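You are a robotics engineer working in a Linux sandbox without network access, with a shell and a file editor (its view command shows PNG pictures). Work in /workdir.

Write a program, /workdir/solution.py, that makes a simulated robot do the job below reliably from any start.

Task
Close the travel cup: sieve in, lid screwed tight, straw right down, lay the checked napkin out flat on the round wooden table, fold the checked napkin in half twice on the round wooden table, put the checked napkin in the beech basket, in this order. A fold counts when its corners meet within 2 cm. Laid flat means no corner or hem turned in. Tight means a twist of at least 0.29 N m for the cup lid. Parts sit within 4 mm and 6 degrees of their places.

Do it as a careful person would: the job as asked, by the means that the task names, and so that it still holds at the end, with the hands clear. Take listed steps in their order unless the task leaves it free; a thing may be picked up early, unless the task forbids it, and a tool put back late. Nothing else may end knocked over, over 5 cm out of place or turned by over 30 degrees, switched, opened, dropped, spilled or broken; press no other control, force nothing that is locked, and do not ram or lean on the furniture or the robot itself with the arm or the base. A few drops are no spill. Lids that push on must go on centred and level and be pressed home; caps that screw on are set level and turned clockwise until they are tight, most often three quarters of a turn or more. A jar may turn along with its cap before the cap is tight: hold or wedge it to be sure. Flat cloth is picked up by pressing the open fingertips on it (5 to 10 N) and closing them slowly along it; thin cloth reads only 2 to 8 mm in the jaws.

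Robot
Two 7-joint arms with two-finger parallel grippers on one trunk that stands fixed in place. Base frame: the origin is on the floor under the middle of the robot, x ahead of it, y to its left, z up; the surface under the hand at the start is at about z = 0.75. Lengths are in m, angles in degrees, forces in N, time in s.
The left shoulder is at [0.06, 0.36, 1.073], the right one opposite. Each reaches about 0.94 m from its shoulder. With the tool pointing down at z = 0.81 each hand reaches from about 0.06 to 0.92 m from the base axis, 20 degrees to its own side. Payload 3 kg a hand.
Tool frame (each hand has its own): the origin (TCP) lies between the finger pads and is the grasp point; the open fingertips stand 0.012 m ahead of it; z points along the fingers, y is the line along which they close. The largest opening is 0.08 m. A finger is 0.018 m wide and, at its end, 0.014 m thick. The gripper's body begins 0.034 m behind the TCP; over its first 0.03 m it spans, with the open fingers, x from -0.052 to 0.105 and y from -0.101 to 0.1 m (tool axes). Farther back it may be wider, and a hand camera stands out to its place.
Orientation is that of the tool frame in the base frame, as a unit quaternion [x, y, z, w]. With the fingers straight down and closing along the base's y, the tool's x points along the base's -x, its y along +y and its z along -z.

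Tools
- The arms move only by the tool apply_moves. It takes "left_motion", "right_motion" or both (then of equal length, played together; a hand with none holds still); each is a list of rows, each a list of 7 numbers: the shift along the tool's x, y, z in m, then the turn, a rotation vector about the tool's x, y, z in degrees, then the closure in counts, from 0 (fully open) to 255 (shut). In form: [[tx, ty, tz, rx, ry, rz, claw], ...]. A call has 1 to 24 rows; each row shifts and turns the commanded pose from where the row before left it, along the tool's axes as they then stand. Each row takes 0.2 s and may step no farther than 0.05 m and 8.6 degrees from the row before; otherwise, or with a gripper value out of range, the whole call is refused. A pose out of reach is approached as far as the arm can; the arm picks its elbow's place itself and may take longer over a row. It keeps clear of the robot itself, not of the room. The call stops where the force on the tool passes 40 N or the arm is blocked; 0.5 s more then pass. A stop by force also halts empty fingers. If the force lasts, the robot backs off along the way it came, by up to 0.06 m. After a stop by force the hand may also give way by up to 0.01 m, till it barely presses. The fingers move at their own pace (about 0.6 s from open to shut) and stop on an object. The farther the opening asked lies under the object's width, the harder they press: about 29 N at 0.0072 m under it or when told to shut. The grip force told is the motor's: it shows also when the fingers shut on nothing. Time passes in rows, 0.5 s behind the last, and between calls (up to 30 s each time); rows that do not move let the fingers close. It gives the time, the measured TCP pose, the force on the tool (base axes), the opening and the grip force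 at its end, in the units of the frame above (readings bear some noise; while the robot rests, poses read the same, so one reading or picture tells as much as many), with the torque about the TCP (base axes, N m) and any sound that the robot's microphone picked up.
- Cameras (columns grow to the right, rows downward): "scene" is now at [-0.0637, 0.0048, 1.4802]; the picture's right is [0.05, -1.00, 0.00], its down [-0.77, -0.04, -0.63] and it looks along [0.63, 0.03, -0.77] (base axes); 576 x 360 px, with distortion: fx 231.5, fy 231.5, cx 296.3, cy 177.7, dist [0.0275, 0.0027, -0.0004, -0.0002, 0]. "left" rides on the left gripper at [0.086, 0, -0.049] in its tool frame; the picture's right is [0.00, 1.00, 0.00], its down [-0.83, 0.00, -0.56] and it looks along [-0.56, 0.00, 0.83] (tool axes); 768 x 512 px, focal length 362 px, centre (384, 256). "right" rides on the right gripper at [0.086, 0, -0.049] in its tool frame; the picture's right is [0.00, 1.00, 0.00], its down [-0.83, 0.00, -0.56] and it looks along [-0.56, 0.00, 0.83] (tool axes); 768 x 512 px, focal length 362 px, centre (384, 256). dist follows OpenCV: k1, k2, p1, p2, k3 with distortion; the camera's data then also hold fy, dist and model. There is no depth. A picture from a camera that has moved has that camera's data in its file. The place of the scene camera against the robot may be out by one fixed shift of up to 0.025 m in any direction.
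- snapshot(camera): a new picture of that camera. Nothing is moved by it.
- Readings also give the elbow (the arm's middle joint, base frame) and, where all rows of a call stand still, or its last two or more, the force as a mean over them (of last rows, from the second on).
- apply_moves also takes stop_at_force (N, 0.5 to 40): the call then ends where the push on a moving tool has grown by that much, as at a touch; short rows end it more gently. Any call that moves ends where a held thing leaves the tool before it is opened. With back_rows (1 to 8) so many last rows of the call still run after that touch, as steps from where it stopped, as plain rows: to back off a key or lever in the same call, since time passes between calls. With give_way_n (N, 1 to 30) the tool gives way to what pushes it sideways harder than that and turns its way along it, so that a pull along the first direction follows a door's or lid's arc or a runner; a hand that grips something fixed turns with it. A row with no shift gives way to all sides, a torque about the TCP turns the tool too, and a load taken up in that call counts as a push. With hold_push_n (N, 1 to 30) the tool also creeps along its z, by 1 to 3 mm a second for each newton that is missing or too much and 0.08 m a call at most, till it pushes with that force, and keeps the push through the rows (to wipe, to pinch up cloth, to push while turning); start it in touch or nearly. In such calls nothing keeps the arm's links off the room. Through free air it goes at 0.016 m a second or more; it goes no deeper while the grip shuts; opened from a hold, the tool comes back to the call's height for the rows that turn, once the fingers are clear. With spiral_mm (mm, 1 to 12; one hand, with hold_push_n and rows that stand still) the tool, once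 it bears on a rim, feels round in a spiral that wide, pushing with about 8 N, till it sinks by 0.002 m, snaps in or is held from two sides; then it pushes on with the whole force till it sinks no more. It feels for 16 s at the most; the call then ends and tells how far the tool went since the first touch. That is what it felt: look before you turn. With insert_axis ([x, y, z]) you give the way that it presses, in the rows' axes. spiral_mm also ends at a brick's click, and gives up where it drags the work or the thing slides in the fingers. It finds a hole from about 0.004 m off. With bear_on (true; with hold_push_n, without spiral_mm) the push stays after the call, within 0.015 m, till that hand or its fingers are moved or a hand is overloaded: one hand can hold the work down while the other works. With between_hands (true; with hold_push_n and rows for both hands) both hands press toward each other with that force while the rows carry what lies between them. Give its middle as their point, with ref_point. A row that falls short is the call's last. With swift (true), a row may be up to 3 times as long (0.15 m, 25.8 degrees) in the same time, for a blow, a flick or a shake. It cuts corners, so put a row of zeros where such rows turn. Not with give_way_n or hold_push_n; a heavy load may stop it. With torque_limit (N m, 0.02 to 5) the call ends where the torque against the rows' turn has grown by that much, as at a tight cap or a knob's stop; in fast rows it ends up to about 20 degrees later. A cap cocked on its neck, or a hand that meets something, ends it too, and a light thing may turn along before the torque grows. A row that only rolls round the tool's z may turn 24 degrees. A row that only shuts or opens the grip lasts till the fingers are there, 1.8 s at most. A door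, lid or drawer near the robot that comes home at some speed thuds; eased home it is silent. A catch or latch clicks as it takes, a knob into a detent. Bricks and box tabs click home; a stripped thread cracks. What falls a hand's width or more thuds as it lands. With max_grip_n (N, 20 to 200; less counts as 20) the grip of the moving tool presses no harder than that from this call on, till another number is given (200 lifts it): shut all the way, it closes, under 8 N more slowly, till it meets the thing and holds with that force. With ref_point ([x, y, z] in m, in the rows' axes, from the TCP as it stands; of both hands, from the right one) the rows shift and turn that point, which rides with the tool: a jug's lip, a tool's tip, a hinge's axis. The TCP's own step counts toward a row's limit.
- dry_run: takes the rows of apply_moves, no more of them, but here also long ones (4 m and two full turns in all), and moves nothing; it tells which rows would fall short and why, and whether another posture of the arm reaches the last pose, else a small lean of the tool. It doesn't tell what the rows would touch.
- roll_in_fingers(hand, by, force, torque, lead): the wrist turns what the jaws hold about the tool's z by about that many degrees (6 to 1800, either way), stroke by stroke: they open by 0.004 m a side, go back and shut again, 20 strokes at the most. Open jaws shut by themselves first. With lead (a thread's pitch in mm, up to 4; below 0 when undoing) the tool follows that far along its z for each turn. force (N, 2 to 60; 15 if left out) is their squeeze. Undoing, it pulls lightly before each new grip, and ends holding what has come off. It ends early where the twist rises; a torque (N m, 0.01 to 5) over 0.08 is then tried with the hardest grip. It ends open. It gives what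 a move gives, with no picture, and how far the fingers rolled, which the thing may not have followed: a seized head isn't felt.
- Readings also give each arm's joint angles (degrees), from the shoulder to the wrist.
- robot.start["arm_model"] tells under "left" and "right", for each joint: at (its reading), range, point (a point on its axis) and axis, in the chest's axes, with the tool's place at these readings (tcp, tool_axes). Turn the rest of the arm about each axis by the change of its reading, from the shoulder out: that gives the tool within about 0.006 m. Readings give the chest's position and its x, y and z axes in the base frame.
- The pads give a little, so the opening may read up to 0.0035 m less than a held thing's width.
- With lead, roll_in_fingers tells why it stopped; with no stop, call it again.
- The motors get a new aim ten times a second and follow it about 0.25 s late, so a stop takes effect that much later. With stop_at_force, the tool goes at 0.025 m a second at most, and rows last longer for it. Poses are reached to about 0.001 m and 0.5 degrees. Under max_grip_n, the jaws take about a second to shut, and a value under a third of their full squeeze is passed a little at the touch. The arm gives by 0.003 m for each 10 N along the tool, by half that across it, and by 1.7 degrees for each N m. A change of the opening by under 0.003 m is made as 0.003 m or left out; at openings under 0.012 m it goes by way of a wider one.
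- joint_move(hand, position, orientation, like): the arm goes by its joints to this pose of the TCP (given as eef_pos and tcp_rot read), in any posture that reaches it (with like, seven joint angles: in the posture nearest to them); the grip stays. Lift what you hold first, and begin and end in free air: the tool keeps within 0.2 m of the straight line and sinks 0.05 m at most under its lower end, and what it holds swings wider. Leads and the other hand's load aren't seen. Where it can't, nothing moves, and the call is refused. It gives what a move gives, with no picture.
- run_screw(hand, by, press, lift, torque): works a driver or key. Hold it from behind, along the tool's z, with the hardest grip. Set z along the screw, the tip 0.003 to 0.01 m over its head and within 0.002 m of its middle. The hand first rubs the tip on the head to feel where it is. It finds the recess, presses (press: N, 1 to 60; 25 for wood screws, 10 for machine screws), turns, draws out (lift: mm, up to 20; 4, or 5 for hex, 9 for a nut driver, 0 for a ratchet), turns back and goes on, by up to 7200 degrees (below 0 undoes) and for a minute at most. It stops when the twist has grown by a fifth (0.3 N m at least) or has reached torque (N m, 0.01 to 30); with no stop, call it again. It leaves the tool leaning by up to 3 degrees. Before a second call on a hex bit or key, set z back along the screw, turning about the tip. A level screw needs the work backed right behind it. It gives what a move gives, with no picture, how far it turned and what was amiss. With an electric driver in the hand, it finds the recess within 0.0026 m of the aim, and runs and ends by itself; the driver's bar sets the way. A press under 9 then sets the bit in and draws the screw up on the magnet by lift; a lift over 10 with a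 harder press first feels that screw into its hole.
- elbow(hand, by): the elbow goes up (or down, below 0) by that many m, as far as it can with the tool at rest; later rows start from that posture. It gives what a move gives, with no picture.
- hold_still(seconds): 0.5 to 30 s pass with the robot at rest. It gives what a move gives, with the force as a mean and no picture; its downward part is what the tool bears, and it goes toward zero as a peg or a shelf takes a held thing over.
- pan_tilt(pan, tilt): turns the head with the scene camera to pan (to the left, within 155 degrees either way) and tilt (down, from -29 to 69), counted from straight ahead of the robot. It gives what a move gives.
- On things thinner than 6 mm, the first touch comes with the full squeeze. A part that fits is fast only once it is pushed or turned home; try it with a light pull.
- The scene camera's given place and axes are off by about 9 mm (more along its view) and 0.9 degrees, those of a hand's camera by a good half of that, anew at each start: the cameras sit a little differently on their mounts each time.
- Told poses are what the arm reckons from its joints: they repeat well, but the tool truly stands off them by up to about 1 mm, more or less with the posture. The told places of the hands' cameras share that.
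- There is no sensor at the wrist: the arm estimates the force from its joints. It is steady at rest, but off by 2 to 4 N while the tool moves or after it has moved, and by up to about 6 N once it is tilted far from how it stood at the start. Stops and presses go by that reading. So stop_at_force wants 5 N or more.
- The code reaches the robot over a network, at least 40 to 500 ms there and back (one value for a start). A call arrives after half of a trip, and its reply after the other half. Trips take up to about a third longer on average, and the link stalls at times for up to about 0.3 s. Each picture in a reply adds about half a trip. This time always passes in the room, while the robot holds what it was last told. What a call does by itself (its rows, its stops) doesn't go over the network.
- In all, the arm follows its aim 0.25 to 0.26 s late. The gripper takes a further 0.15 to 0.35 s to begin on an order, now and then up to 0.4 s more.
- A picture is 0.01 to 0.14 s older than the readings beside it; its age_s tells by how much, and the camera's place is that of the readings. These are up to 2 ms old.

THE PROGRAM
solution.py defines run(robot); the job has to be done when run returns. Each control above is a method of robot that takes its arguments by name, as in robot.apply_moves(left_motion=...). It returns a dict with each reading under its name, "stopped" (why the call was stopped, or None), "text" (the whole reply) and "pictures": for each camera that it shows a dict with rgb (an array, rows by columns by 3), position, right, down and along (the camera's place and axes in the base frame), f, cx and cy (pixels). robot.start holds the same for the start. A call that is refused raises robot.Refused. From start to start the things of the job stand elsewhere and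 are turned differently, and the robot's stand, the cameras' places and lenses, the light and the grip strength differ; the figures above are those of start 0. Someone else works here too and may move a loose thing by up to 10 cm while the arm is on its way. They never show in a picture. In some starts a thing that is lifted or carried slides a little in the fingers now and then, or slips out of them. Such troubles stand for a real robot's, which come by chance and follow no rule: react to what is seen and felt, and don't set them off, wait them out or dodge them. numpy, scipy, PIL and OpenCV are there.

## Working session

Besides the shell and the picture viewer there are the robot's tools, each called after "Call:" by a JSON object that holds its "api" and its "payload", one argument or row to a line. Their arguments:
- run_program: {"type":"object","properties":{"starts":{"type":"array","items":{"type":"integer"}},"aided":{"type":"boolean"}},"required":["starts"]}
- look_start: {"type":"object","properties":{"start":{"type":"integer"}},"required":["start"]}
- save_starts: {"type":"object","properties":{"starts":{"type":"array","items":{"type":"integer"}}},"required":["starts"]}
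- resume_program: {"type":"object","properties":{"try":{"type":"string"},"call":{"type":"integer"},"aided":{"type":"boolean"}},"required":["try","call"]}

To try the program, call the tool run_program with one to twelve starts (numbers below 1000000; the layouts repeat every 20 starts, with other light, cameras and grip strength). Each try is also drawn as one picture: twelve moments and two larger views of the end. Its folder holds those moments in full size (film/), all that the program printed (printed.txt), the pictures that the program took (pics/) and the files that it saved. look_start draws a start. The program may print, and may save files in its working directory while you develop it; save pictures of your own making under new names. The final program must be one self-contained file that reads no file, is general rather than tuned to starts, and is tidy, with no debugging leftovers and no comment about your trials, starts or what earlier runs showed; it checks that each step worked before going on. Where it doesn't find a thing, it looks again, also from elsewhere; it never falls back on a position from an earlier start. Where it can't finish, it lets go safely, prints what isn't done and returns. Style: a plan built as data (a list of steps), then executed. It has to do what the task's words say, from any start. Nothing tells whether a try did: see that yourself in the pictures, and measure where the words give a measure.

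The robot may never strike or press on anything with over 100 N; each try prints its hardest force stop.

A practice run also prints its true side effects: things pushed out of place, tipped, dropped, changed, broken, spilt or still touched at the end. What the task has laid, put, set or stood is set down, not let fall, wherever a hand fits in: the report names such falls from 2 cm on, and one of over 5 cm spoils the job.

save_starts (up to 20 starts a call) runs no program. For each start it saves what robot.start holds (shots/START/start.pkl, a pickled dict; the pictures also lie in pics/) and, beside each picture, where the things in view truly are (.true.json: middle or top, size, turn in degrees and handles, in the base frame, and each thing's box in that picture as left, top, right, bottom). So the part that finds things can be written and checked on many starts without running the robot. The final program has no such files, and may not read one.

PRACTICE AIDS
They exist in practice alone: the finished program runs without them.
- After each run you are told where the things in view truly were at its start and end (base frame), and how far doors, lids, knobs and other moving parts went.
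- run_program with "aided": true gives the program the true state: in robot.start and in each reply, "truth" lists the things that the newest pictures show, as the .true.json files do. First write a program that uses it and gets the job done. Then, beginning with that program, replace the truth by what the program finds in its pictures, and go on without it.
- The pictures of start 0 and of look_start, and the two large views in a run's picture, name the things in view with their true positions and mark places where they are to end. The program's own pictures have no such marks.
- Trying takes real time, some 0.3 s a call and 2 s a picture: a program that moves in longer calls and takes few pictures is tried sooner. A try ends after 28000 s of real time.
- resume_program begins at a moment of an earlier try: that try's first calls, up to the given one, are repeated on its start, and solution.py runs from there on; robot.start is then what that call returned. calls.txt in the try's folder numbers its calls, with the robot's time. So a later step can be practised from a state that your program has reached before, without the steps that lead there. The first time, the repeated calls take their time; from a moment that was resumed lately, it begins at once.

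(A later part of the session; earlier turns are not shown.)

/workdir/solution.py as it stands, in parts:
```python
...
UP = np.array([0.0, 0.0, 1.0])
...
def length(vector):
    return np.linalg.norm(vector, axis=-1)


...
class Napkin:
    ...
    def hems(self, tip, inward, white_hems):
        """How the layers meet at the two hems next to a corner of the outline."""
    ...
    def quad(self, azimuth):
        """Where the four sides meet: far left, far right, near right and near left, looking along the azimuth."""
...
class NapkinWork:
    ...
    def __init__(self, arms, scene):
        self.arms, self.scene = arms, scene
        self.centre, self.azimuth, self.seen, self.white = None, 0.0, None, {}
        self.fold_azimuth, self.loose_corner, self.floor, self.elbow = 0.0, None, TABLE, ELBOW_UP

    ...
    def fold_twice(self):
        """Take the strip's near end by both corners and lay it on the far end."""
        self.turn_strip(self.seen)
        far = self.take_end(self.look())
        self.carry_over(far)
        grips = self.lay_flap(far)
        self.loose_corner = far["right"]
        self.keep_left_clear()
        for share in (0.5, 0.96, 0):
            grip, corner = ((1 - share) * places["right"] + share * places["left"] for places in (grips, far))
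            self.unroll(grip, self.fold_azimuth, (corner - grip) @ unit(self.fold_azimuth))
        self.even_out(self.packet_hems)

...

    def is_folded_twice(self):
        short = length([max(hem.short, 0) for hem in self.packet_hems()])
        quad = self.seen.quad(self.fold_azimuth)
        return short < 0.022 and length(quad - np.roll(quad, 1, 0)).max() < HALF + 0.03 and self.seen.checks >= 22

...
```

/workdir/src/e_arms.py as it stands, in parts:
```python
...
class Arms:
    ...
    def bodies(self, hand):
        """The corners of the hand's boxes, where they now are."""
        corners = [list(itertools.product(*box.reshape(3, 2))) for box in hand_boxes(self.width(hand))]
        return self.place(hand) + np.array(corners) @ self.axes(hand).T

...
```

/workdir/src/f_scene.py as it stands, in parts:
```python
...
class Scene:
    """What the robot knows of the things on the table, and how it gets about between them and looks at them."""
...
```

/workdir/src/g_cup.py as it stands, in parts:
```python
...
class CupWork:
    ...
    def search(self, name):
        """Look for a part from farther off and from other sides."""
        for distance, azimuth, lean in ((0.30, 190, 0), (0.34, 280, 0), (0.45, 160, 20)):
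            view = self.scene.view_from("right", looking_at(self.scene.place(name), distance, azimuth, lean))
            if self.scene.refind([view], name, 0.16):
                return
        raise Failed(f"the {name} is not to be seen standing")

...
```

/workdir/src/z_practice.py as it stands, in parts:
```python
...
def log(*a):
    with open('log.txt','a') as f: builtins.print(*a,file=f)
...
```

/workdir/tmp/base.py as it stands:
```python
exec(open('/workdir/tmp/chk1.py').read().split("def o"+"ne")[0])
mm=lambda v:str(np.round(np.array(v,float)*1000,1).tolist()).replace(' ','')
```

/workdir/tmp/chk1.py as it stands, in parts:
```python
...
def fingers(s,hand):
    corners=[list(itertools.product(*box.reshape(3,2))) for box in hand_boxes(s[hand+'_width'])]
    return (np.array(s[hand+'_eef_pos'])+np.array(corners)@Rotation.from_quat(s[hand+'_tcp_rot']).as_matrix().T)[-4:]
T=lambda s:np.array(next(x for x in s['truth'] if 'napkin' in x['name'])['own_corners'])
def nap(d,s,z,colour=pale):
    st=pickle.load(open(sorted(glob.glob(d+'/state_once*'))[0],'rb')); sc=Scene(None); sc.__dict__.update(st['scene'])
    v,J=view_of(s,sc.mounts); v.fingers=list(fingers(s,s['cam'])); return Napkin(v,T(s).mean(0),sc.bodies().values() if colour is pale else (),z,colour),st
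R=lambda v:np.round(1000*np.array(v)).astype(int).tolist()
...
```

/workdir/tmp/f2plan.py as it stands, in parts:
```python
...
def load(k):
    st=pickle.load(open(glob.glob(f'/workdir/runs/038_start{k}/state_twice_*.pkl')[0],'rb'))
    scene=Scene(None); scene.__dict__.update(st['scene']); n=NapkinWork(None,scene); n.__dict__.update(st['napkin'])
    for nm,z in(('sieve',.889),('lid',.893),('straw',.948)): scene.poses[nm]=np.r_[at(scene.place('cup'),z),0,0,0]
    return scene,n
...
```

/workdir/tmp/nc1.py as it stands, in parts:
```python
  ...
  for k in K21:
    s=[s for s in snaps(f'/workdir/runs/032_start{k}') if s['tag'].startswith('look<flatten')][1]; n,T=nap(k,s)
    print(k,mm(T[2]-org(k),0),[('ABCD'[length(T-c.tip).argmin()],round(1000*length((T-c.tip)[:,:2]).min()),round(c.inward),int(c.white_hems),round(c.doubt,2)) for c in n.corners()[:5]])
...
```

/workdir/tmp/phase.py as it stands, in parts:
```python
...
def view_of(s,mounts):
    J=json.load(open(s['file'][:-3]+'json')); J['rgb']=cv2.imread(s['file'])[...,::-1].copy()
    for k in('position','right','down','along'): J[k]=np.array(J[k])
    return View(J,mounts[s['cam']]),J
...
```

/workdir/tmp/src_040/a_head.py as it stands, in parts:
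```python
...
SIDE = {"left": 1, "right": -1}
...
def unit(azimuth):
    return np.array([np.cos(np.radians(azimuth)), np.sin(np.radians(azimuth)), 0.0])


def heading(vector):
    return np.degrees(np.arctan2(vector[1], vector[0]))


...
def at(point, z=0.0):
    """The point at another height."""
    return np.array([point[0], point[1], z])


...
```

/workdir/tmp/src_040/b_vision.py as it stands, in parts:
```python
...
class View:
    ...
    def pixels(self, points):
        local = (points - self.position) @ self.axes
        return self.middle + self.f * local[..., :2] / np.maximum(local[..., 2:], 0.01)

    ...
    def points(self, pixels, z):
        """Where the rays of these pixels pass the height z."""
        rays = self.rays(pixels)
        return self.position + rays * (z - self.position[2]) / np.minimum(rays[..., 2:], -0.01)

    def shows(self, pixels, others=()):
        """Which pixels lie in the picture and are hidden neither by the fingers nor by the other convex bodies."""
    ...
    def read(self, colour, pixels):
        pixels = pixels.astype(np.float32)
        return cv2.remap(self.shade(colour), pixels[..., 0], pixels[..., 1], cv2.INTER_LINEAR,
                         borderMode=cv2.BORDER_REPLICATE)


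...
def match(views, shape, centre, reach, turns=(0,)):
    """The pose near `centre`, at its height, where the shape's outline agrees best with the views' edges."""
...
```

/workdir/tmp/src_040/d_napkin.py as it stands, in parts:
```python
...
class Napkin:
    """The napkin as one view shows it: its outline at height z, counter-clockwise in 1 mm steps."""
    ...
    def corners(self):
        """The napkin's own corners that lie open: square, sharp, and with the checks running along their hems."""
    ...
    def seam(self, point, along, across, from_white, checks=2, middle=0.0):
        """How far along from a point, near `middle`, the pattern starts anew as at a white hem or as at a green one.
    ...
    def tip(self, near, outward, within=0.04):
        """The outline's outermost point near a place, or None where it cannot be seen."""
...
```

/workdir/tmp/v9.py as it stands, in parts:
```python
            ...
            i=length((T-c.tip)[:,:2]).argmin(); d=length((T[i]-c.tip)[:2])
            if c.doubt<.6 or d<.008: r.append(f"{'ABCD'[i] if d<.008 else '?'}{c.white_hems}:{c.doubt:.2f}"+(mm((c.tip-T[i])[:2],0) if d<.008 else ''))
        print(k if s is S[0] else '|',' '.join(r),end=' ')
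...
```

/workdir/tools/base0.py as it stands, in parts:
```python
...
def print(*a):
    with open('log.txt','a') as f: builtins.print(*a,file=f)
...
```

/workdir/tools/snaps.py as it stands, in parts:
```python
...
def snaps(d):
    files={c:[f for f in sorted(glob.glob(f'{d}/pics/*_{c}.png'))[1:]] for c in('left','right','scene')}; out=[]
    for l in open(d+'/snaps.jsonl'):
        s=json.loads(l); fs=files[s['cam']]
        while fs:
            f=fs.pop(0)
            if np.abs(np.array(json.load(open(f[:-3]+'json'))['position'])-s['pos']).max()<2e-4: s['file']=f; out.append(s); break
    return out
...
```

View /workdir/tmp/m.png

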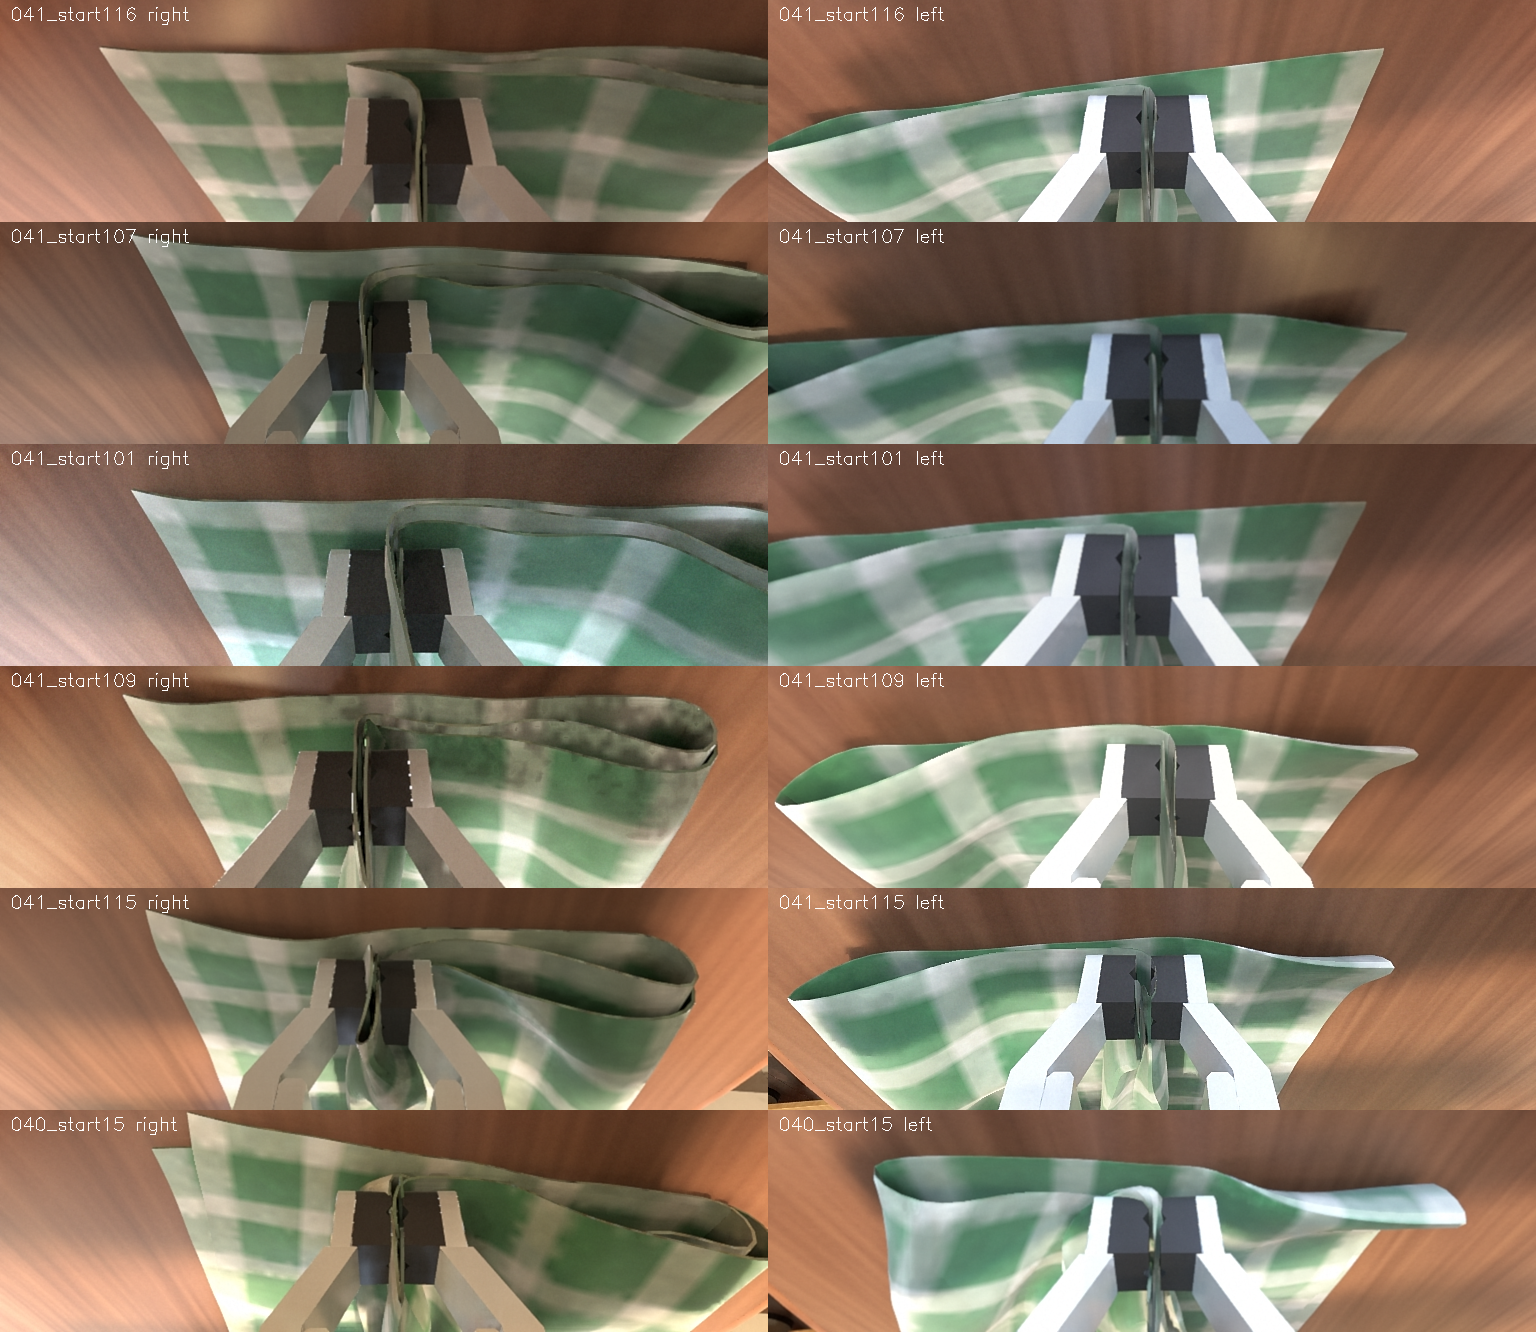

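```bash
cd /workdir; cat > tmp/fl8.py <<'E'
exec(open('/workdir/tmp/base.py').read())
SH={**dict.fromkeys((0,2,3,6,8,14,16),(0,0)),1:(.05,.1),7:(.05,.1),4:(0,.05),11:(0,.05),5:(.05,-.05),**dict.fromkeys((9,12,13,17,18,19),(.05,.05)),10:(-.1,.1),15:(.1,0)}
def one(d):
    S=snaps(d); idx=[i for i,s in enumerate(S) if 'see_far_corners<lay_flap' in s['tag'] and s['cam']=='right']
    if not idx: return
    nxt=next((s for s in S[idx[-1]:] if 'packet' in s['tag']),None)
    if nxt is None: return
    L=open(d+'/log.txt').read().split('\n'); O=np.r_[SH[int(L[0].split()[1])],0]
    rel=[l for l in L if re.match(r'#\d+ t\d+ lay_flap',l) and int(l.split()[0][1:])<nxt['call']]
    gx=int(re.search(r' r\[(\d+)',rel[-2])[1])/1000+O[0]-.019
    t1=T(nxt); true=t1[1:3,0]-gx-(t1[3][0]-T(S[idx[-1]])[3][0])
    out=[]
    st=pickle.load(open(sorted(glob.glob(d+'/state_twice*'))[0],'rb')); sc=Scene(None); sc.__dict__.update(st['scene'])
    for hand in ('right','left'):
        s=S[idx[0]-(hand=='left')]; r=S[idx[0]]
        az=heading(np.array(s['left_eef_pos'])-s['right_eef_pos'])-90; f=unit(az); grip=np.array(s[hand+'_eef_pos'])
        v,J=view_of(s,sc.mounts); v.fingers=list(fingers(s,hand))
        farg=T(r)[0] if hand=='right' else T(r)[0]+.165*unit(az+90)
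        n=Napkin(v,farg,sc.bodies().values(),.753); tip=n.tip(farg,unit(az+45*SIDE[hand]))
        if tip is None: tip=farg
        inward=unit(az-90*SIDE[hand]); behind=at(grip,.754)-.04*f-.011*inward
        ph=-n.seam(behind,-f,inward,not st['napkin']['white']['left'],1,-(.04+.064))-.04
        px=v.pixels(n.outline); P=v.points(px,.765); ins=(P-grip)@inward; al=(P-grip)@f
        clear=np.array([v.shows(v.pixels(n.outline+0.003*n.normals))])[0]
        o=[]
        for lo,hi in((-.01,.01),(.01,.03),(.03,.05)):
            k=clear&(ins>lo)&(ins<hi)&(al<-.05)
            o.append(.33-(tip-grip)@f+2*np.median(al[k]) if k.sum()>3 else 0)
        out+=[ph,*o,(tip-grip)@f]
    return d[-12:],true,out
if __name__=='__main__':
    with Pool(2) as p: A=[x for x in p.map(one,sorted(sum([glob.glob(f'/workdir/runs/{r}_start*') for r in sys.argv[1:]],[]))) if x]
    for a in sorted(A,key=lambda a:a[1][0]): print(a[0],'true',R(a[1]),'right phase,geo3,far',R(a[2][:5]),'left',R(a[2][5:]))
E
python3 tmp/fl8.py 039 040 041 | sed 's/, /,/g'
```

```text
/040_start15 true [46,52] right phase,geo3,far [49,0,85,86,57] left [66,141,126,116,58]
041_start107 true [47,44] right phase,geo3,far [54,63,64,65,65] left [50,0,0,0,73]
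s/040_start2 true [50,47] right phase,geo3,far [51,0,0,0,58] left [68,0,0,0,74]
s/039_start2 true [51,49] right phase,geo3,far [52,0,0,0,59] left [64,75,73,93,61]
s/040_start5 true [52,44] right phase,geo3,far [53,0,88,96,57] left [67,0,0,0,72]
s/039_start3 true [52,48] right phase,geo3,far [52,0,0,0,60] left [66,88,92,0,66]
s/040_start1 true [53,33] right phase,geo3,far [66,83,64,66,62] left [50,0,0,0,64]
s/039_start5 true [56,53] right phase,geo3,far [55,0,0,0,64] left [67,0,0,0,68]
s/039_start1 true [57,52] right phase,geo3,far [53,0,0,0,65] left [52,0,0,0,70]
s/039_start9 true [64,62] right phase,geo3,far [64,100,97,0,69] left [50,0,0,0,73]
/039_start15 true [66,66] right phase,geo3,far [69,0,0,0,67] left [78,99,93,92,66]
s/039_start6 true [67,67] right phase,geo3,far [66,0,0,0,68] left [65,0,0,0,57]
041_start100 true [67,65] right phase,geo3,far [66,87,82,81,67] left [68,0,72,0,66]
s/039_start4 true [67,64] right phase,geo3,far [65,0,0,0,72] left [54,0,42,48,76]
041_start111 true [68,65] right phase,geo3,far [69,0,0,0,64] left [65,0,0,0,74]
s/040_start0 true [68,50] right phase,geo3,far [51,0,0,0,68] left [67,83,92,0,70]
s/040_start4 true [69,64] right phase,geo3,far [66,0,0,0,67] left [65,0,0,0,62]
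041_start104 true [69,65] right phase,geo3,far [67,0,79,80,65] left [65,0,156,0,66]
s/039_start8 true [69,55] right phase,geo3,far [54,0,0,0,69] left [66,91,98,0,66]
041_start101 true [70,70] right phase,geo3,far [69,0,0,0,66] left [67,0,0,0,60]
041_start115 true [71,66] right phase,geo3,far [50,0,0,0,69] left [70,0,0,0,84]
/039_start14 true [71,61] right phase,geo3,far [53,0,0,0,63] left [59,67,64,62,78]
041_start112 true [71,70] right phase,geo3,far [66,0,0,0,70] left [54,0,77,0,68]
041_start117 true [73,72] right phase,geo3,far [68,0,0,0,69] left [50,0,0,0,65]
041_start109 true [81,74] right phase,geo3,far [48,95,89,84,69] left [68,61,59,58,78]
041_start116 true [82,81] right phase,geo3,far [78,99,96,0,82] left [67,0,0,0,63]
041_start105 true [83,80] right phase,geo3,far [75,0,0,0,81] left [68,0,0,0,71]
s/040_start3 true [107,83] right phase,geo3,far [64,0,0,0,61] left [70,0,0,0,41]
```

```bash
cd /workdir; for r in 039 040 041; do for d in runs/${r}_start*; do echo "${d##*/}: $(grep -h '^SAY F1\|^SAY F2\|^SAY IN\|^SIDES' $d/log.txt | sed 's/^SAY //; s/^SIDES /S/' | tr '\n' ' ')"; done; done | cut -c1-260
```

```text
039_start0: F1 [[-8,-4],[-3,-7]] 
039_start1: F1 [[-5,-8],[-6,-9]] F2 14 [7,-4,0],[-1,-6,4],[-6,-4,5] 0.763 [623,-417] IN 14 [1,-1,0],[0,9,8],[1,11,8] 0.769 [566,-744] 
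039_start10: F1 [[-5,-1],[13,-1]] 
039_start14: F1 [[-8,2],[20,0]] F2 26 [-2,-7,0],[15,13,2],[5,3,2] 0.769 [609,-419] IN 24 [-1,3,1],[20,-8,3],[10,2,6] 0.779 [563,-732] 
039_start15: F1 [[-4,-9],[-4,-10]] F2 19 [9,-4,0],[6,-18,1],[6,-14,3] 0.767 [538,-391] IN 12 [-2,-4,1],[-11,-4,2],[-8,1,8] 0.773 [575,-732] 
039_start2: F1 [[-8,-6],[-4,-8]] F2 9 [5,-6,0],[0,-8,3],[-2,-7,4] 0.763 [610,-397] IN 11 [-2,-2,1],[-2,5,6],[-3,8,6] 0.768 [571,-746] 
039_start3: F1 [[-6,-5],[-3,-9]] F2 10 [5,-4,1],[1,-3,8],[-3,-5,7] 0.762 [600,-413] IN 13 [-2,-3,1],[1,4,10],[-1,7,9] 0.768 [567,-746] 
039_start4: F1 [[-9,-8],[-4,-4]] F2 21 [6,-8,0],[6,-20,1],[3,-15,2] 0.767 [612,-429] IN 11 [-4,-4,0],[-11,-2,1],[-9,3,2] 0.768 [576,-740] 
039_start5: F1 [[-5,-2],[-5,-4]] F2 11 [2,-3,1],[-6,-5,3],[-9,-2,4] 0.763 [572,-352] IN 16 [0,1,1],[-1,11,4],[1,14,7] 0.77 [566,-750] 
039_start6: F1 [[-6,-8],[-3,-8]] F2 15 [5,-6,0],[4,-14,1],[4,-8,2] 0.767 [592,-434] IN 10 [-2,-2,1],[-10,1,1],[-5,4,2] 0.768 [575,-744] 
039_start8: F1 [[8,-13],[-4,-17]] F2 22 [2,-4,0],[-4,-14,7],[-14,-17,4] 0.766 [668,-417] IN 23 [-2,1,0],[-9,9,3],[-10,20,3] 0.772 [574,-749] 
039_start9: F1 [[-6,-8],[-5,-9]] F2 9 [3,-7,1],[1,-4,6],[-3,-2,6] 0.762 [600,-439] IN 15 [0,-5,2],[5,3,7],[5,9,5] 0.778 [562,-749] 
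040_start0: F1 [[-30,0],[-5,-1]] 
040_start1: F1 [[-50,-15],[-9,-3]] 
040_start10: 
040_start14: 
040_start15: F1 [[-5,-1],[1,-4]] F2 21 [-13,-11,-1],[-15,-10,2],[-9,-18,5] 0.769 [537,-401] IN 20 [-8,10,0],[-9,16,3],[-16,10,6] 0.776 [570,-748] 
040_start2: F1 [[-2,-6],[-3,-7]] F2 9 [4,-2,1],[5,1,8],[2,-2,7] 0.762 [593,-422] IN 7 [0,-2,1],[3,1,6],[2,2,6] 0.768 [562,-740] 
040_start3: F1 [[-13,16],[58,26]] F2 85 [-15,1,-3],[49,56,5],[25,3,-4] 0.771 [589,-435] IN 162 [5,21,-1],[161,-14,-1],[13,-18,-3] 0.804 [559,-719] 
040_start4: F1 [[-5,-7],[-17,-11]] F2 13 [6,-6,1],[7,2,2],[2,6,3] 0.76 [595,-447] IN 15 [-1,-4,0],[7,-1,2],[10,5,3] 0.769 [561,-763] 
040_start5: F1 [[-7,-6],[-7,-6]] F2 11 [4,-5,0],[6,3,7],[-2,2,5] 0.763 [548,-374] IN 12 [-1,0,1],[6,0,8],[6,8,6] 0.767 [570,-742] 
040_start6: 
040_start8: 
040_start9: 
041_start100: F1 [[-4,-10],[-12,-7]] S[170,338,169,336] 50 F2 19 [9,-3,0],[7,12,2],[5,-6,8] 0.763 [579,-429] S[169,172,170,172] 25 IN 16 [0,-5,0],[10,-4,4],[-3,3,9] 0.768 [564,-737] S[163,168,169,173] 25 
041_start101: F1 [[-6,-8],[-7,-7]] S[170,342,169,333] 50 F2 11 [6,-5,0],[10,-5,1],[10,0,2] 0.767 [650,-320] S[167,170,171,172] 25 IN 6 [-1,-4,0],[0,-6,1],[2,-4,2] 0.768 [610,-633] S[163,172,169,172] 25 
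041_start104: F1 [[-6,-6],[-4,-6]] S[169,339,169,334] 50 F2 8 [4,-6,0],[6,0,1],[2,2,2] 0.762 [597,-376] S[169,172,169,168] 25 IN 11 [-3,-2,0],[7,-3,2],[6,3,3] 0.769 [558,-692] S[169,168,168,167] 25 
041_start105: F1 [[-6,-8],[-5,-8]] S[173,343,171,336] 50 F2 20 [8,-2,0],[12,15,4],[9,12,4] 0.764 [624,-419] S[180,176,170,170] 25 IN 18 [-1,-3,1],[15,-5,8],[14,-1,7] 0.768 [608,-786] S[178,168,169,166] 25 
041_start107: F1 [[-6,-5],[-3,-8]] S[175,343,173,333] 50 F2 9 [4,-6,0],[1,-3,7],[-2,-4,6] 0.761 [666,-331] S[168,171,170,170] 25 IN 10 [-2,-1,1],[3,3,7],[1,7,7] 0.769 [612,-642] S[165,167,170,167] 25 
041_start109: F1 [[-8,-7],[-5,-5]] S[172,341,169,335] 50 F2 40 [6,-8,0],[40,4,0],[33,10,1] 0.763 [646,-386] S[167,189,173,179] 28 IN 227 [-12,-24,0],[-32,-225,5],[-26,-222,6] 0.814 [651,-462] S[167,300,144,268] 37 
041_start110: F1 [[-8,-11],[-7,-7]] S[170,342,169,337] 50 
041_start111: F1 [[-8,-8],[-6,-8]] S[171,341,169,335] 50 F2 16 [5,-9,0],[15,-5,2],[12,-4,3] 0.768 [583,-379] S[169,177,172,174] 25 IN 10 [-3,-4,0],[3,-10,1],[4,-5,2] 0.771 [560,-682] S[170,173,171,173] 25 
041_start112: F1 [[-6,-6],[-4,-9]] S[172,342,170,336] 50 F2 14 [3,-5,0],[9,0,1],[8,8,2] 0.765 [661,-378] S[170,174,171,169] 25 IN 14 [-4,0,1],[4,-4,1],[10,-2,3] 0.766 [611,-682] S[168,169,171,166] 25 
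041_start115: F1 [[-3,-8],[-6,-9]] S[172,346,169,331] 50 F2 33 [2,-7,1],[31,9,0],[26,6,0] 0.763 [662,-387] S[168,185,171,176] 26 
041_start116: F1 [[-6,-7],[-5,-7]] S[172,344,171,334] 50 F2 27 [5,-6,0],[27,3,3],[26,3,3] 0.765 [613,-418] S[168,179,172,176] 25 IN 24 [-1,-1,1],[6,-22,6],[7,-19,6] 0.775 [555,-718] S[167,176,172,173] 25 
041_start117: F1 [[-8,-4],[-5,-7]] S[174,340,171,336] 50 F2 14 [4,-7,0],[10,2,1],[10,5,2] 0.765 [643,-375] S[174,174,172,171] 25 IN 16 [-4,-3,1],[8,-3,2],[12,-1,3] 0.768 [614,-685] S[174,169,169,166] 25 
```

```bash
cd /workdir; grep -h "LAY_INSET =" runs/039_start1/solution.py runs/040_start2/solution.py runs/038_start1/solution.py; cat > tmp/sp1.py <<'E'
exec(open('/workdir/tmp/base.py').read())
def one(d):
    S=snaps(d); out=[]
    try: W=pickle.load(open(sorted(glob.glob(d+'/state_twice*'))[0],'rb'))['napkin']['white']; st=pickle.load(open(sorted(glob.glob(d+'/state_basket*'))[0],'rb'))
    except Exception: return []
    az=st['napkin']['fold_azimuth']
    P=[s for s in S if 'is_folded_twice' in s['tag'] or 'packet_hems' in s['tag']]
    tb=[s for s in P if s['call']<=st['n']][-1:]; bk=[s for s in P if s['call']>st['n']+5][-1:]
    for s,z,col in [(s,.755,pale) for s in tb]+[(s,.76,unwooden) for s in bk]:
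        try:
            n,_=nap(d,s,z,col); t=T(s); a=heading(t.mean(0)-n.middle)+45; q=n.quad(a); a=heading(q[3]-q[1])-135
            H=n.hems(q[1],(a+180,a+90),(not W['left'],not W['far'])); sd=length(q-np.roll(q,-1,0)); F=np.stack([unit(a),unit(a+90),UP],1)
            sp=max(length(x-y) for x in t for y in t)
            out.append((sp,f"{d[-12:]} {'IN' if col is not pale else 'F2'} {R(sp)} ABC{R(((t-t[3])@F)[:3])} short{R([h.short for h in H])} sides{R(sd)} {n.checks}".replace(', ',','),[sp,*[h.short for h in H],*sd,col is pale]))
        except Exception as e: out.append((1,d[-12:]+repr(e)[:50],None))
    return out
if __name__=='__main__':
    with Pool(2) as p: A=sum(p.map(one,sorted(sum([glob.glob(f'/workdir/runs/{r}_start*') for r in sys.argv[1:]],[]))),[])
    for a in sorted(A,key=lambda a:(' IN ' in a[1],a[0])): print(a[1])
    np.save('/workdir/tmp/sp1.npy',np.array([a[2] for a in A if a[2]]))
E
python3 tmp/sp1.py 038 039 040 041
```

```text
    SHORT_FLAP, LONG_FLAP, CARRY, LAY_INSET = 0.048, 0.068, 0.055, 0.017
041_start104 F2 8 ABC[[4,-6,0],[6,0,1],[2,2,2]] short[7,7] sides[169,172,170,168] 25
s/039_start2 F2 9 ABC[[5,-6,0],[-1,-8,3],[-3,-7,4]] short[7,3] sides[172,170,171,173] 25
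041_start107 F2 9 ABC[[4,-6,0],[1,-3,7],[-2,-4,6]] short[6,3] sides[169,172,171,170] 25
s/038_start9 F2 9 ABC[[5,-7,0],[2,-2,5],[-3,-5,4]] short[6,3] sides[167,170,171,173] 25
s/039_start9 F2 9 ABC[[3,-7,1],[1,-4,6],[-3,-2,6]] short[10,2] sides[168,172,172,171] 25
s/040_start2 F2 9 ABC[[4,-2,1],[5,1,8],[2,-2,7]] short[6,2] sides[169,173,171,171] 25
s/039_start3 F2 10 ABC[[5,-4,1],[1,-3,8],[-3,-5,7]] short[8,1] sides[169,171,170,170] 25
s/040_start5 F2 11 ABC[[4,-5,0],[6,3,7],[-2,2,5]] short[9,4] sides[168,175,171,169] 25
041_start101 F2 11 ABC[[6,-5,0],[10,-5,1],[10,0,2]] short[5,4] sides[167,170,171,172] 25
/038_start14 F2 11 ABC[[7,-6,0],[8,-9,1],[4,-6,3]] short[7,4] sides[171,175,170,172] 25
s/039_start5 F2 11 ABC[[2,-3,1],[-7,-4,3],[-9,-1,4]] short[11,4] sides[169,170,172,169] 25
s/038_start4 F2 11 ABC[[3,-5,0],[1,-2,3],[-1,5,4]] short[7,9] sides[167,170,171,171] 25
s/040_start4 F2 13 ABC[[6,-6,1],[7,2,2],[2,6,3]] short[6,10] sides[171,171,173,170] 25
041_start117 F2 14 ABC[[4,-7,0],[10,2,1],[10,5,2]] short[5,10] sides[174,174,171,171] 25
s/039_start1 F2 14 ABC[[7,-5,0],[-1,-6,4],[-6,-3,5]] short[12,5] sides[171,173,172,169] 25
041_start112 F2 14 ABC[[3,-5,0],[9,0,1],[8,8,2]] short[6,10] sides[171,174,171,170] 25
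s/039_start6 F2 15 ABC[[6,-5,0],[6,-13,1],[5,-7,2]] short[5,5] sides[175,171,170,173] 25
s/038_start3 F2 15 ABC[[4,-5,1],[7,-7,6],[11,-7,7]] short[3,1] sides[162,176,178,172] 25
s/038_start6 F2 15 ABC[[6,-7,0],[11,-10,1],[14,-2,2]] short[4,7] sides[170,173,172,171] 25
/038_start15 F2 16 ABC[[7,-1,0],[-3,1,10],[-5,0,10]] short[11,1] sides[164,176,175,168] 25
041_start111 F2 16 ABC[[6,-9,0],[15,-4,2],[12,-3,3]] short[4,7] sides[169,177,172,174] 25
s/038_start5 F2 16 ABC[[6,-4,1],[-1,5,5],[-8,4,4]] short[11,8] sides[173,173,171,169] 25
s/038_start1 F2 18 ABC[[9,-5,0],[-3,-5,8],[-7,-6,8]] short[18,3] sides[169,176,172,172] 25
/039_start15 F2 19 ABC[[10,-2,0],[9,-16,1],[9,-13,3]] short[5,3] sides[176,173,169,169] 26
041_start100 F2 19 ABC[[9,-3,0],[7,12,2],[5,-6,8]] short[4,-1] sides[169,171,170,172] 25
041_start105 F2 20 ABC[[8,-3,0],[14,13,4],[10,11,4]] short[6,14] sides[181,176,170,170] 25
s/038_start2 F2 20 ABC[[6,-4,0],[-12,1,7],[-11,1,7]] short[20,6] sides[168,176,173,172] 25
/040_start15 F2 21 ABC[[-9,-14,-1],[-12,-14,2],[-4,-20,5]] short[5,1] sides[172,166,170,170] 25
s/039_start4 F2 21 ABC[[6,-8,0],[6,-20,1],[3,-15,2]] short[7,4] sides[182,175,169,169] 25
s/038_start0 F2 21 ABC[[4,-6,0],[-10,2,10],[-9,7,11]] short[13,12] sides[167,180,175,167] 25
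s/039_start8 F2 22 ABC[[1,-4,0],[-6,-13,7],[-16,-15,4]] short[19,1] sides[179,171,169,170] 25
/039_start14 F2 26 ABC[[-2,-7,0],[15,13,2],[5,3,2]] short[12,11] sides[166,174,172,167] 25
041_start116 F2 27 ABC[[4,-7,0],[27,0,3],[26,0,3]] short[4,5] sides[168,180,172,176] 25
041_start115 F2 33 ABC[[1,-7,1],[32,3,0],[27,1,0]] short[4,1] sides[168,185,171,176] 26
041_start109 F2 40 ABC[[5,-9,0],[40,-3,0],[34,4,1]] short[5,5] sides[167,189,173,179] 28
s/040_start3 F2 85 ABC[[-15,-4,-3],[29,68,5],[23,11,-4]] short[2,8] sides[189,176,178,162] 29
041_start115Failed("the top layer's corner is not to be seen")
041_start101 IN 6 ABC[[4,-1,0],[6,0,1],[4,2,2]] short[4,2] sides[163,172,169,172] 25
s/040_start2 IN 7 ABC[[2,0,1],[-1,3,6],[-2,2,6]] short[6,5] sides[166,166,169,168] 25
/038_start14 IN 7 ABC[[5,-1,0],[4,-2,1],[-1,1,3]] short[6,5] sides[163,166,169,170] 25
s/038_start6 IN 10 ABC[[4,-6,0],[6,-6,2],[5,3,3]] short[3,8] sides[163,171,171,173] 25
s/039_start6 IN 10 ABC[[2,-2,1],[-2,-10,1],[-4,-5,2]] short[6,6] sides[169,164,168,173] 25
041_start107 IN 10 ABC[[1,-2,1],[-3,3,7],[-7,1,7]] short[6,4] sides[165,167,170,166] 25
041_start111 IN 10 ABC[[4,-3,0],[10,3,1],[5,4,2]] short[2,9] sides[170,173,170,173] 25
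041_start104 IN 11 ABC[[2,-3,0],[3,7,2],[-3,6,3]] short[5,10] sides[169,168,168,167] 25
s/039_start2 IN 11 ABC[[2,-2,1],[-5,-1,6],[-8,-2,6]] short[10,2] sides[163,166,171,168] 25
s/039_start4 IN 11 ABC[[4,-4,0],[2,-11,1],[-3,-9,2]] short[8,3] sides[171,168,169,173] 25
s/040_start5 IN 12 ABC[[0,-1,1],[0,6,8],[-8,6,6]] short[7,8] sides[167,167,171,165] 25
/039_start15 IN 12 ABC[[4,-2,1],[4,-11,2],[-1,-8,8]] short[6,6] sides[172,169,171,172] 25
s/038_start3 IN 12 ABC[[1,-2,1],[1,-2,11],[2,-1,12]] short[-1,2] sides[162,169,170,174] 25
s/039_start3 IN 13 ABC[[3,-2,1],[-4,1,10],[-7,0,9]] short[10,2] sides[164,167,169,167] 25
s/038_start9 IN 13 ABC[[3,-3,1],[-4,2,7],[-9,0,6]] short[10,5] sides[167,168,169,165] 25
s/038_start4 IN 14 ABC[[1,0,1],[-5,3,5],[-9,9,5]] short[10,10] sides[165,168,171,166] 25
041_start112 IN 14 ABC[[0,-4,1],[4,4,1],[1,10,3]] short[1,13] sides[168,169,171,167] 25
s/039_start1 IN 14 ABC[[1,1,0],[-9,0,8],[-11,2,8]] short[12,4] sides[160,169,170,168] 25
s/040_start4 IN 15 ABC[[4,-1,0],[2,7,2],[-4,11,3]] short[8,12] sides[171,169,170,167] 25
s/039_start9 IN 15 ABC[[5,0,2],[-3,5,7],[-9,6,5]] short[12,10] sides[166,171,171,167] 25
041_start100 IN 16 ABC[[5,0,0],[4,10,4],[-3,-3,9]] short[5,2] sides[163,168,169,172] 25
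s/039_start5 IN 16 ABC[[-1,0,1],[-11,-1,4],[-14,1,7]] short[14,6] sides[162,169,172,166] 25
041_start117 IN 16 ABC[[3,-4,1],[3,8,2],[0,12,3]] short[2,16] sides[174,169,169,166] 25
s/038_start5 IN 17 ABC[[1,-2,1],[-8,10,5],[-12,9,5]] short[13,11] sides[170,168,172,168] 25
041_start105 IN 18 ABC[[3,-1,1],[5,15,8],[1,14,7]] short[2,16] sides[178,168,169,166] 25
/040_start15 IN 20 ABC[[-10,-8,0],[-16,-9,3],[-10,-16,6]] short[9,1] sides[173,164,169,161] 25
/038_start15 IN 20 ABC[[4,1,0],[-10,6,13],[-10,3,14]] short[12,6] sides[163,170,169,168] 25
s/038_start1 IN 21 ABC[[4,1,0],[-10,4,13],[-12,2,14]] short[17,0] sides[159,171,170,171] 25
s/039_start8 IN 23 ABC[[-1,-2,0],[-9,-9,3],[-20,-9,3]] short[19,1] sides[168,171,169,165] 23
s/038_start2 IN 23 ABC[[3,-2,0],[-14,7,7],[-16,8,7]] short[18,10] sides[165,175,172,177] 25
s/038_start0 IN 23 ABC[[1,-1,1],[-16,10,9],[-16,13,9]] short[13,13] sides[168,168,171,172] 25
041_start116 IN 24 ABC[[1,-1,1],[21,8,6],[18,9,6]] short[5,12] sides[167,176,172,173] 25
/039_start14 IN 24 ABC[[-3,-1,1],[7,21,3],[-3,10,6]] short[9,12] sides[170,168,173,170] 25
s/040_start3 IN 162 ABC[[-21,5,-1],[12,161,-1],[18,13,-3]] short[-1,13] sides[224,172,175,149] 30
041_start109 IN 227 ABC[[22,-16,0],[216,-70,5],[214,-64,6]] short[3,3] sides[167,300,144,269] 37
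```

```bash
cd /workdir; cat > tmp/sp2.py <<'E'
exec(open('/workdir/tmp/base.py').read())
def one(d):
    S=[s for s in snaps(d) if 'look<flatten' in s['tag']][:2]; o=d[-12:]
    for s in S:
        try: n,_=nap(d,s,.751); o+=' | '+' '.join(f"{c.white_hems}:{c.doubt:.2f}" for c in n.corners()[:4])+f' a{n.area/.33**2:.2f}'
        except Exception as e: o+=repr(e)[:30]
    return o
if __name__=='__main__':
    with Pool(2) as p: print('\n'.join(p.map(one,sorted(sum([glob.glob(f'/workdir/runs/{r}_start*') for r in sys.argv[1:]],[])))))
E
python3 tmp/sp2.py 041 039; cat tools/smoke.py; cat src/a_head.py | sed -n 1,87p
```

```text
s/039_start0 | 1:0.13 1:0.23 0:0.28 2:0.29 a0.34 | 1:0.11 1:0.23 1:0.23 0:0.37 a0.46
s/039_start1 | 1:0.16 0:0.27 1:0.31 2:0.64 a0.34 | 1:0.14 0:0.24 1:0.24 2:0.29 a0.46
/039_start10 | 1:0.16 1:0.27 0:0.33 2:0.35 a0.35 | 1:0.16 1:0.23 0:0.28 2:0.56 a0.46
/039_start14 | 1:0.14 1:0.23 0:0.27 1:0.33 a0.34 | 1:0.15 1:0.22 0:0.41 2:0.52 a0.45
/039_start15 | 1:0.15 1:0.23 0:0.28 2:0.61 a0.35 | 1:0.15 1:0.24 0:0.39 2:0.58 a0.47
s/039_start2 | 1:0.15 1:0.25 0:0.33 2:0.50 a0.35 | 1:0.13 1:0.23 0:0.37 2:0.49 a0.46
s/039_start3 | 1:0.14 1:0.22 0:0.26 2:0.65 a0.34 | 1:0.13 1:0.21 0:0.40 2:0.54 a0.45
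s/039_start4 | 1:0.13 1:0.25 0:0.28 2:0.45 a0.34 | 1:0.13 1:0.24 0:0.34 2:0.48 a0.46
s/039_start5 | 1:0.15 1:0.25 0:0.28 2:0.63 a0.34 | 1:0.14 0:0.26 1:0.27 1:0.36 a0.47
s/039_start6 | 1:0.15 1:0.21 0:0.26 2:0.55 a0.34 | 1:0.15 1:0.22 0:0.33 2:0.47 a0.45
s/039_start8 | 1:0.14 1:0.21 0:0.37 2:0.46 a0.34 | 1:0.11 1:0.19 0:0.32 2:0.86 a0.45
s/039_start9 | 1:0.15 1:0.24 0:0.33 2:0.61 a0.34 | 1:0.14 1:0.24 0:0.30 1:0.48 a0.46
041_start100 | 1:0.13 1:0.21 0:0.27 2:0.28 a0.34 | 1:0.14 1:0.22 0:0.33 2:0.56 a0.46
041_start101 | 1:0.21 1:0.28 2:0.42 0:0.43 a0.34 | 1:0.21 1:0.26 0:0.37 2:0.73 a0.45
041_start104 | 1:0.21 1:0.27 0:0.44 2:0.53 a0.33 | 1:0.19 1:0.27 0:0.41 2:0.67 a0.45
041_start105 | 1:0.16 1:0.28 0:0.31 2:0.40 a0.35 | 1:0.15 1:0.23 0:0.34 2:0.55 a0.48
041_start107 | 1:0.17 0:0.38 2:0.40 2:0.49 a0.35 | 1:0.16 1:0.22 0:0.28 2:0.62 a0.47
041_start109 | 1:0.16 1:0.23 0:0.31 2:0.56 a0.34 | 1:0.14 1:0.24 0:0.25 2:0.70 a0.45
041_start110 | 1:0.16 1:0.29 0:0.34 2:0.48 a0.35 | 1:0.15 1:0.22 0:0.28 2:0.66 a0.47
041_start111 | 1:0.14 1:0.21 0:0.37 2:0.39 a0.34 | 1:0.14 1:0.23 1:0.34 0:0.40 a0.46
041_start112 | 1:0.13 1:0.23 0:0.30 2:0.42 a0.34 | 1:0.13 0:0.22 1:0.22 2:0.51 a0.45
041_start115 | 1:0.16 1:0.24 0:0.35 2:0.66 a0.34 | 1:0.15 1:0.24 0:0.30 2:0.69 a0.46
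041_start116 | 1:0.15 1:0.22 0:0.28 1:0.29 a0.34 | 1:0.16 1:0.23 1:0.29 0:0.37 a0.46
041_start117 | 1:0.15 1:0.25 0:0.27 2:0.42 a0.34 | 1:0.16 0:0.21 1:0.24 2:0.50 a0.46
"""smoke test: kinematic fake robot with a flat rendered table; napkin state from the calling step"""
import sys,os,pickle,json,traceback,time; sys.path.insert(0,'/workdir/tools')
import numpy as np,cv2
from fake import Fake; from vis import load; from snaps import snaps
from scipy.spatial.transform import Rotation as Rot
os.makedirs('/workdir/tmp/dry',exist_ok=True); os.chdir('/workdir/tmp/dry'); os.system('rm -f log.txt snaps.jsonl')
G={}; exec(compile(open('/workdir/solution.py').read(),'solution.py','exec'),G)
k=int(sys.argv[1]); O=np.r_[G['SHIFT'][k],0]; S=snaps(f'/workdir/runs/032_start{k}')
mount=pickle.load(open('/workdir/tmp/cal021b.pkl','rb'))
real=lambda cam,tag:[load(s['file']) for s in S if s['cam']==cam and s['tag']==tag]
class F(Fake):
    near={}; rect=None; draped=1e9
    def __init__(s,k):
        super().__init__(k); s.worst=1
    def apply_moves(s,**kw):
        for h in('left','right'):
            if h+'_motion' in kw:
                p=np.array(s.st[h+'_eef_pos']); R=Rot.from_quat(s.st[h+'_tcp_rot'])
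                for r in kw[h+'_motion']:
                    p=p+R.apply(r[:3]); R=R*Rot.from_rotvec(r[3:6],degrees=True); f=R.as_matrix()[:,2]; w=p-0.207*f-G['SHOULDER'][h]
                    sp=min(0.719-np.hypot(w@f,np.linalg.norm(np.cross(w,f))-0.088),np.hypot(w@f,np.linalg.norm(np.cross(w,f))-0.088)-0.21)
                    if sp<0.0: print('\nREACH',h,round(sp,3),np.round(p-O,3),[x.name for x in traceback.extract_stack()[-8:-1]]); break
                    sc=G.get('SC')
                    if sc and 'block' in sc.poses and (step:=[x.name for x in traceback.extract_stack()]) :
                        q=((sc.obstacles()-p)@R.as_matrix())[:,None]; B=G['hand_boxes'](0.08*(1-r[6]/255)); c=np.linalg.norm(np.maximum(np.maximum(B[:,0::2]-q,q-B[:,1::2]),0),axis=2).min()
                        key=h[0]+':'+'<'.join(x for x in step[::-1] if x not in('apply_moves','call','feel','move','go','each','practise','run','<module>','sl','dr','do','execute'))
                        if c<min(0.014,s.near.get(key,(1,))[0]): s.near[key]=(round(float(c),4),G['mm'](p-O))
        return super().apply_moves(**kw)
    def joint_move(s,**k): s.st[k['hand']+'_eef_pos']=np.array(k['position']); s.st[k['hand']+'_tcp_rot']=np.array(k['orientation']); return dict(s.st)
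    def snapshot(s,camera):
        names=[f.name for f in traceback.extract_stack()]; fr={f.f_code.co_name:f for f,_ in traceback.walk_stack(None)}
        if camera=='scene': return dict(pictures={camera:load(f'/workdir/shots/{k}/pics/000_scene.png')})
        if 'survey' in names: return dict(pictures={camera:s.q[camera].pop(0)})
        if 'flatten' in names and s.st['time']<s.draped: return dict(pictures={camera:real('right','')[0 if 'look' in names else -1]})
        n=G['NW']
        if 'flatten' in names: s.rect=(n.lane(-0.02),.33,.33,0)
        if 'is_flat' in names: s.rect=(n.lane(0),.33,.33,0)
        if 'draw_within_reach' in names: s.rect=(n.lane(-fr['draw_within_reach'].f_locals['back']),.33,.33,0)
        if 'strip_hems' in names: s.rect=(n.scene.napkin_place if s.rect[1]>.2 else s.rect[0],.168,.33,0)
        if 'fold_twice' in names and 'look' in names and 'packet' not in names: s.rect=(s.slid,.33,.168,n.fold_azimuth)
        if 'see_far_corners' in names and s.rect[1]>.2: s.rect=(n.scene.napkin_place+0.0825*G['unit'](n.fold_azimuth),.165,.165,n.fold_azimuth)
        if n.floor>.75: s.rect=(n.scene.place('basket'),.165,.165,n.fold_azimuth)
        p=np.array(s.st[camera+'_eef_pos']); R=Rot.from_quat(s.st[camera+'_tcp_rot']).as_matrix()
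        c=dict(position=p+R@[0.086,0,-0.049],right=R[:,1],down=R@[-0.827,0,-0.5622],along=R@[-0.5622,0,0.827],f=362.5,cx=384.,cy=256.,rgb=np.zeros((512,768,3)))
        v=G['View'](c,n.scene.mounts[camera]); px=np.stack(np.meshgrid(np.arange(768.),np.arange(512.)),-1); im=np.zeros((512,768,3),np.uint8)+np.uint8([180,115,85])
        P=v.points(px,.751)-s.rect[0]; a=P@G['unit'](s.rect[3])+s.rect[1]/2; b=P@G['unit'](s.rect[3]+90)+s.rect[2]/2; m=(a>0)&(a<s.rect[1])&(b>0)&(b<s.rect[2])
        im[m]=(215,220,205); im[m&(a%.033<.0225)&(b%.033<.0225)]=(85,160,100)
        P=np.abs(v.points(px,.788)-O-(.651,-.656,0)); im[(P[...,0]<.116)&(P[...,1]<.116)&~m]=(200,140,70); c["rgb"]=im; cv2.imwrite("last.png",im[:,:,::-1])
        return dict(pictures={camera:c})
f=F(k); slide=G['NapkinWork'].slide
def sl(self,*a): slide(self,*a); f.slid=G['at'](self.arms.place('right'),.751)
G['NapkinWork'].slide=sl; drape=G['NapkinWork'].drape
def dr(self): drape(self); f.draped=0
G['NapkinWork'].drape=dr
bodies=G['Arms'].bodies; view=G['Scene'].view
def vw(self,hand):
    v=view(self,hand); G['SC']=self
    if 'block' in self.poses:
        for n,z in(('sieve',.889),('lid',.893),('straw',.948)): self.poses[n][:3]=G['at'](self.place('cup'),z)
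    if np.linalg.norm(v.position-self.arms.place(hand)-self.arms.axes(hand)@[0.086,0,-0.049])>0.018: v.fingers=[]
    return v
G['Scene'].view=vw
init=G['NapkinWork'].__init__
def ini(self,*a): init(self,*a); G['NW']=self
G['NapkinWork'].__init__=ini; tc=G['Napkin'].top_corner; cnt=[0]
def top(self,tip,inward,w):
    tc(self,tip,inward,w); cnt[0]+=1; big=cnt[0]%12; return tip+(.02 if big<5 else .004)*G['unit'](inward[0])+(.012 if big<7 else .002)*G['unit'](inward[1]),.9
G['Napkin'].top_corner=top
import glob
def survey(self):
    self.__dict__.update(pickle.load(open(glob.glob(f'/workdir/runs/032_start{k}/state_flat_*.pkl')[0],'rb'))['scene']); self.travel('left',G['PARK']['left'])
G['Scene'].survey=survey
def flatten(self): self.choose_lane(); f.draped=0; self.look()
G['NapkinWork'].flatten=flatten
G['SKIP']=G.get('SKIP') or ('sieve','lid','straw'); t=time.time(); G['run'](f); print('\nrobot time',round(f.st['time']),'cpu',round(time.time()-t))
for k_,v_ in f.near.items(): print('NEAR',k_,v_)
if len(sys.argv)>2: n=G['NW']; print(n.seen.quad(0)-O,n.seen.whole,n.seen.checks,{k:np.round(v[:3]-O,3) for k,v in n.scene.poses.items()})
"""Close the travel cup, then flatten, fold and stow the checked napkin.

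Lengths are in metres, angles in degrees, forces in newtons, places in the base frame.
"""
import itertools
import re
from collections import Counter, namedtuple
from contextlib import suppress
from functools import partial

import cv2
import numpy as np
from scipy import ndimage
from scipy.optimize import differential_evolution, least_squares
from scipy.sparse import coo_matrix
from scipy.sparse.csgraph import connected_components
from scipy.spatial.transform import Rotation

TABLE = 0.75
UP = np.array([0.0, 0.0, 1.0])
HANDS = ("left", "right")
SIDE = {"left": 1, "right": -1}


class Failed(Exception):
    """A step did not come out as it should."""


# ---------------------------------------------------------------- geometry

def unit(azimuth):
    return np.array([np.cos(np.radians(azimuth)), np.sin(np.radians(azimuth)), 0.0])


def heading(vector):
    return np.degrees(np.arctan2(vector[1], vector[0]))


def wrap(angle, middle=0.0, period=360.0):
    return (angle - middle + period / 2) % period - period / 2 + middle


def at(point, z=0.0):
    """The point at another height."""
    return np.array([point[0], point[1], z])


def length(vector):
    return np.linalg.norm(vector, axis=-1)


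def normed(vector):
    return vector / np.maximum(length(vector), 1e-12)[..., None]


def box_distance(beyond):
    """The signed distance from a box, given how far a point lies beyond its faces along each axis."""
    return length(np.maximum(beyond, 0)) + np.minimum(beyond.max(-1), 0)


def circles(*rings, count=48):
    """Points on level circles about the z axis, each given as (radius, height)."""
    return np.array([radius * unit(a) + z * UP for radius, z in rings for a in np.arange(count) * 360 / count])


def rectangle(long, wide, rounding):
    """Points on the corners of a level, rounded rectangle."""
    arc = circles((rounding, 0.0), count=16)
    shifts = [(x * (long / 2 - rounding), y * (wide / 2 - rounding), 0) for x in (-1, 1) for y in (-1, 1)]
    return np.vstack([arc + shift for shift in shifts])


def placed(points, pose):
    """The points of a body at a pose: a shift and a rotation vector in degrees."""
    return Rotation.from_rotvec(pose[3:], degrees=True).apply(points) + pose[:3]


def hull(points, flat, count):
    """Evenly spread points and outward normals of the convex outline of `flat`, the 2-d image of `points`."""
    order = cv2.convexHull(flat.astype(np.float32), returnPoints=False)[:, 0]
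    order = np.r_[order, order[0]]
    sides = np.diff(flat[order], axis=0)
    run = np.r_[0, np.cumsum(length(sides))]
    marks = (np.arange(count) + 0.5) / count * run[-1]
    normals = normed(sides[np.searchsorted(run, marks) - 1] @ [[0, -1], [1, 0]])
    return np.stack([np.interp(marks, run, column) for column in points[order].T], 1), normals
```

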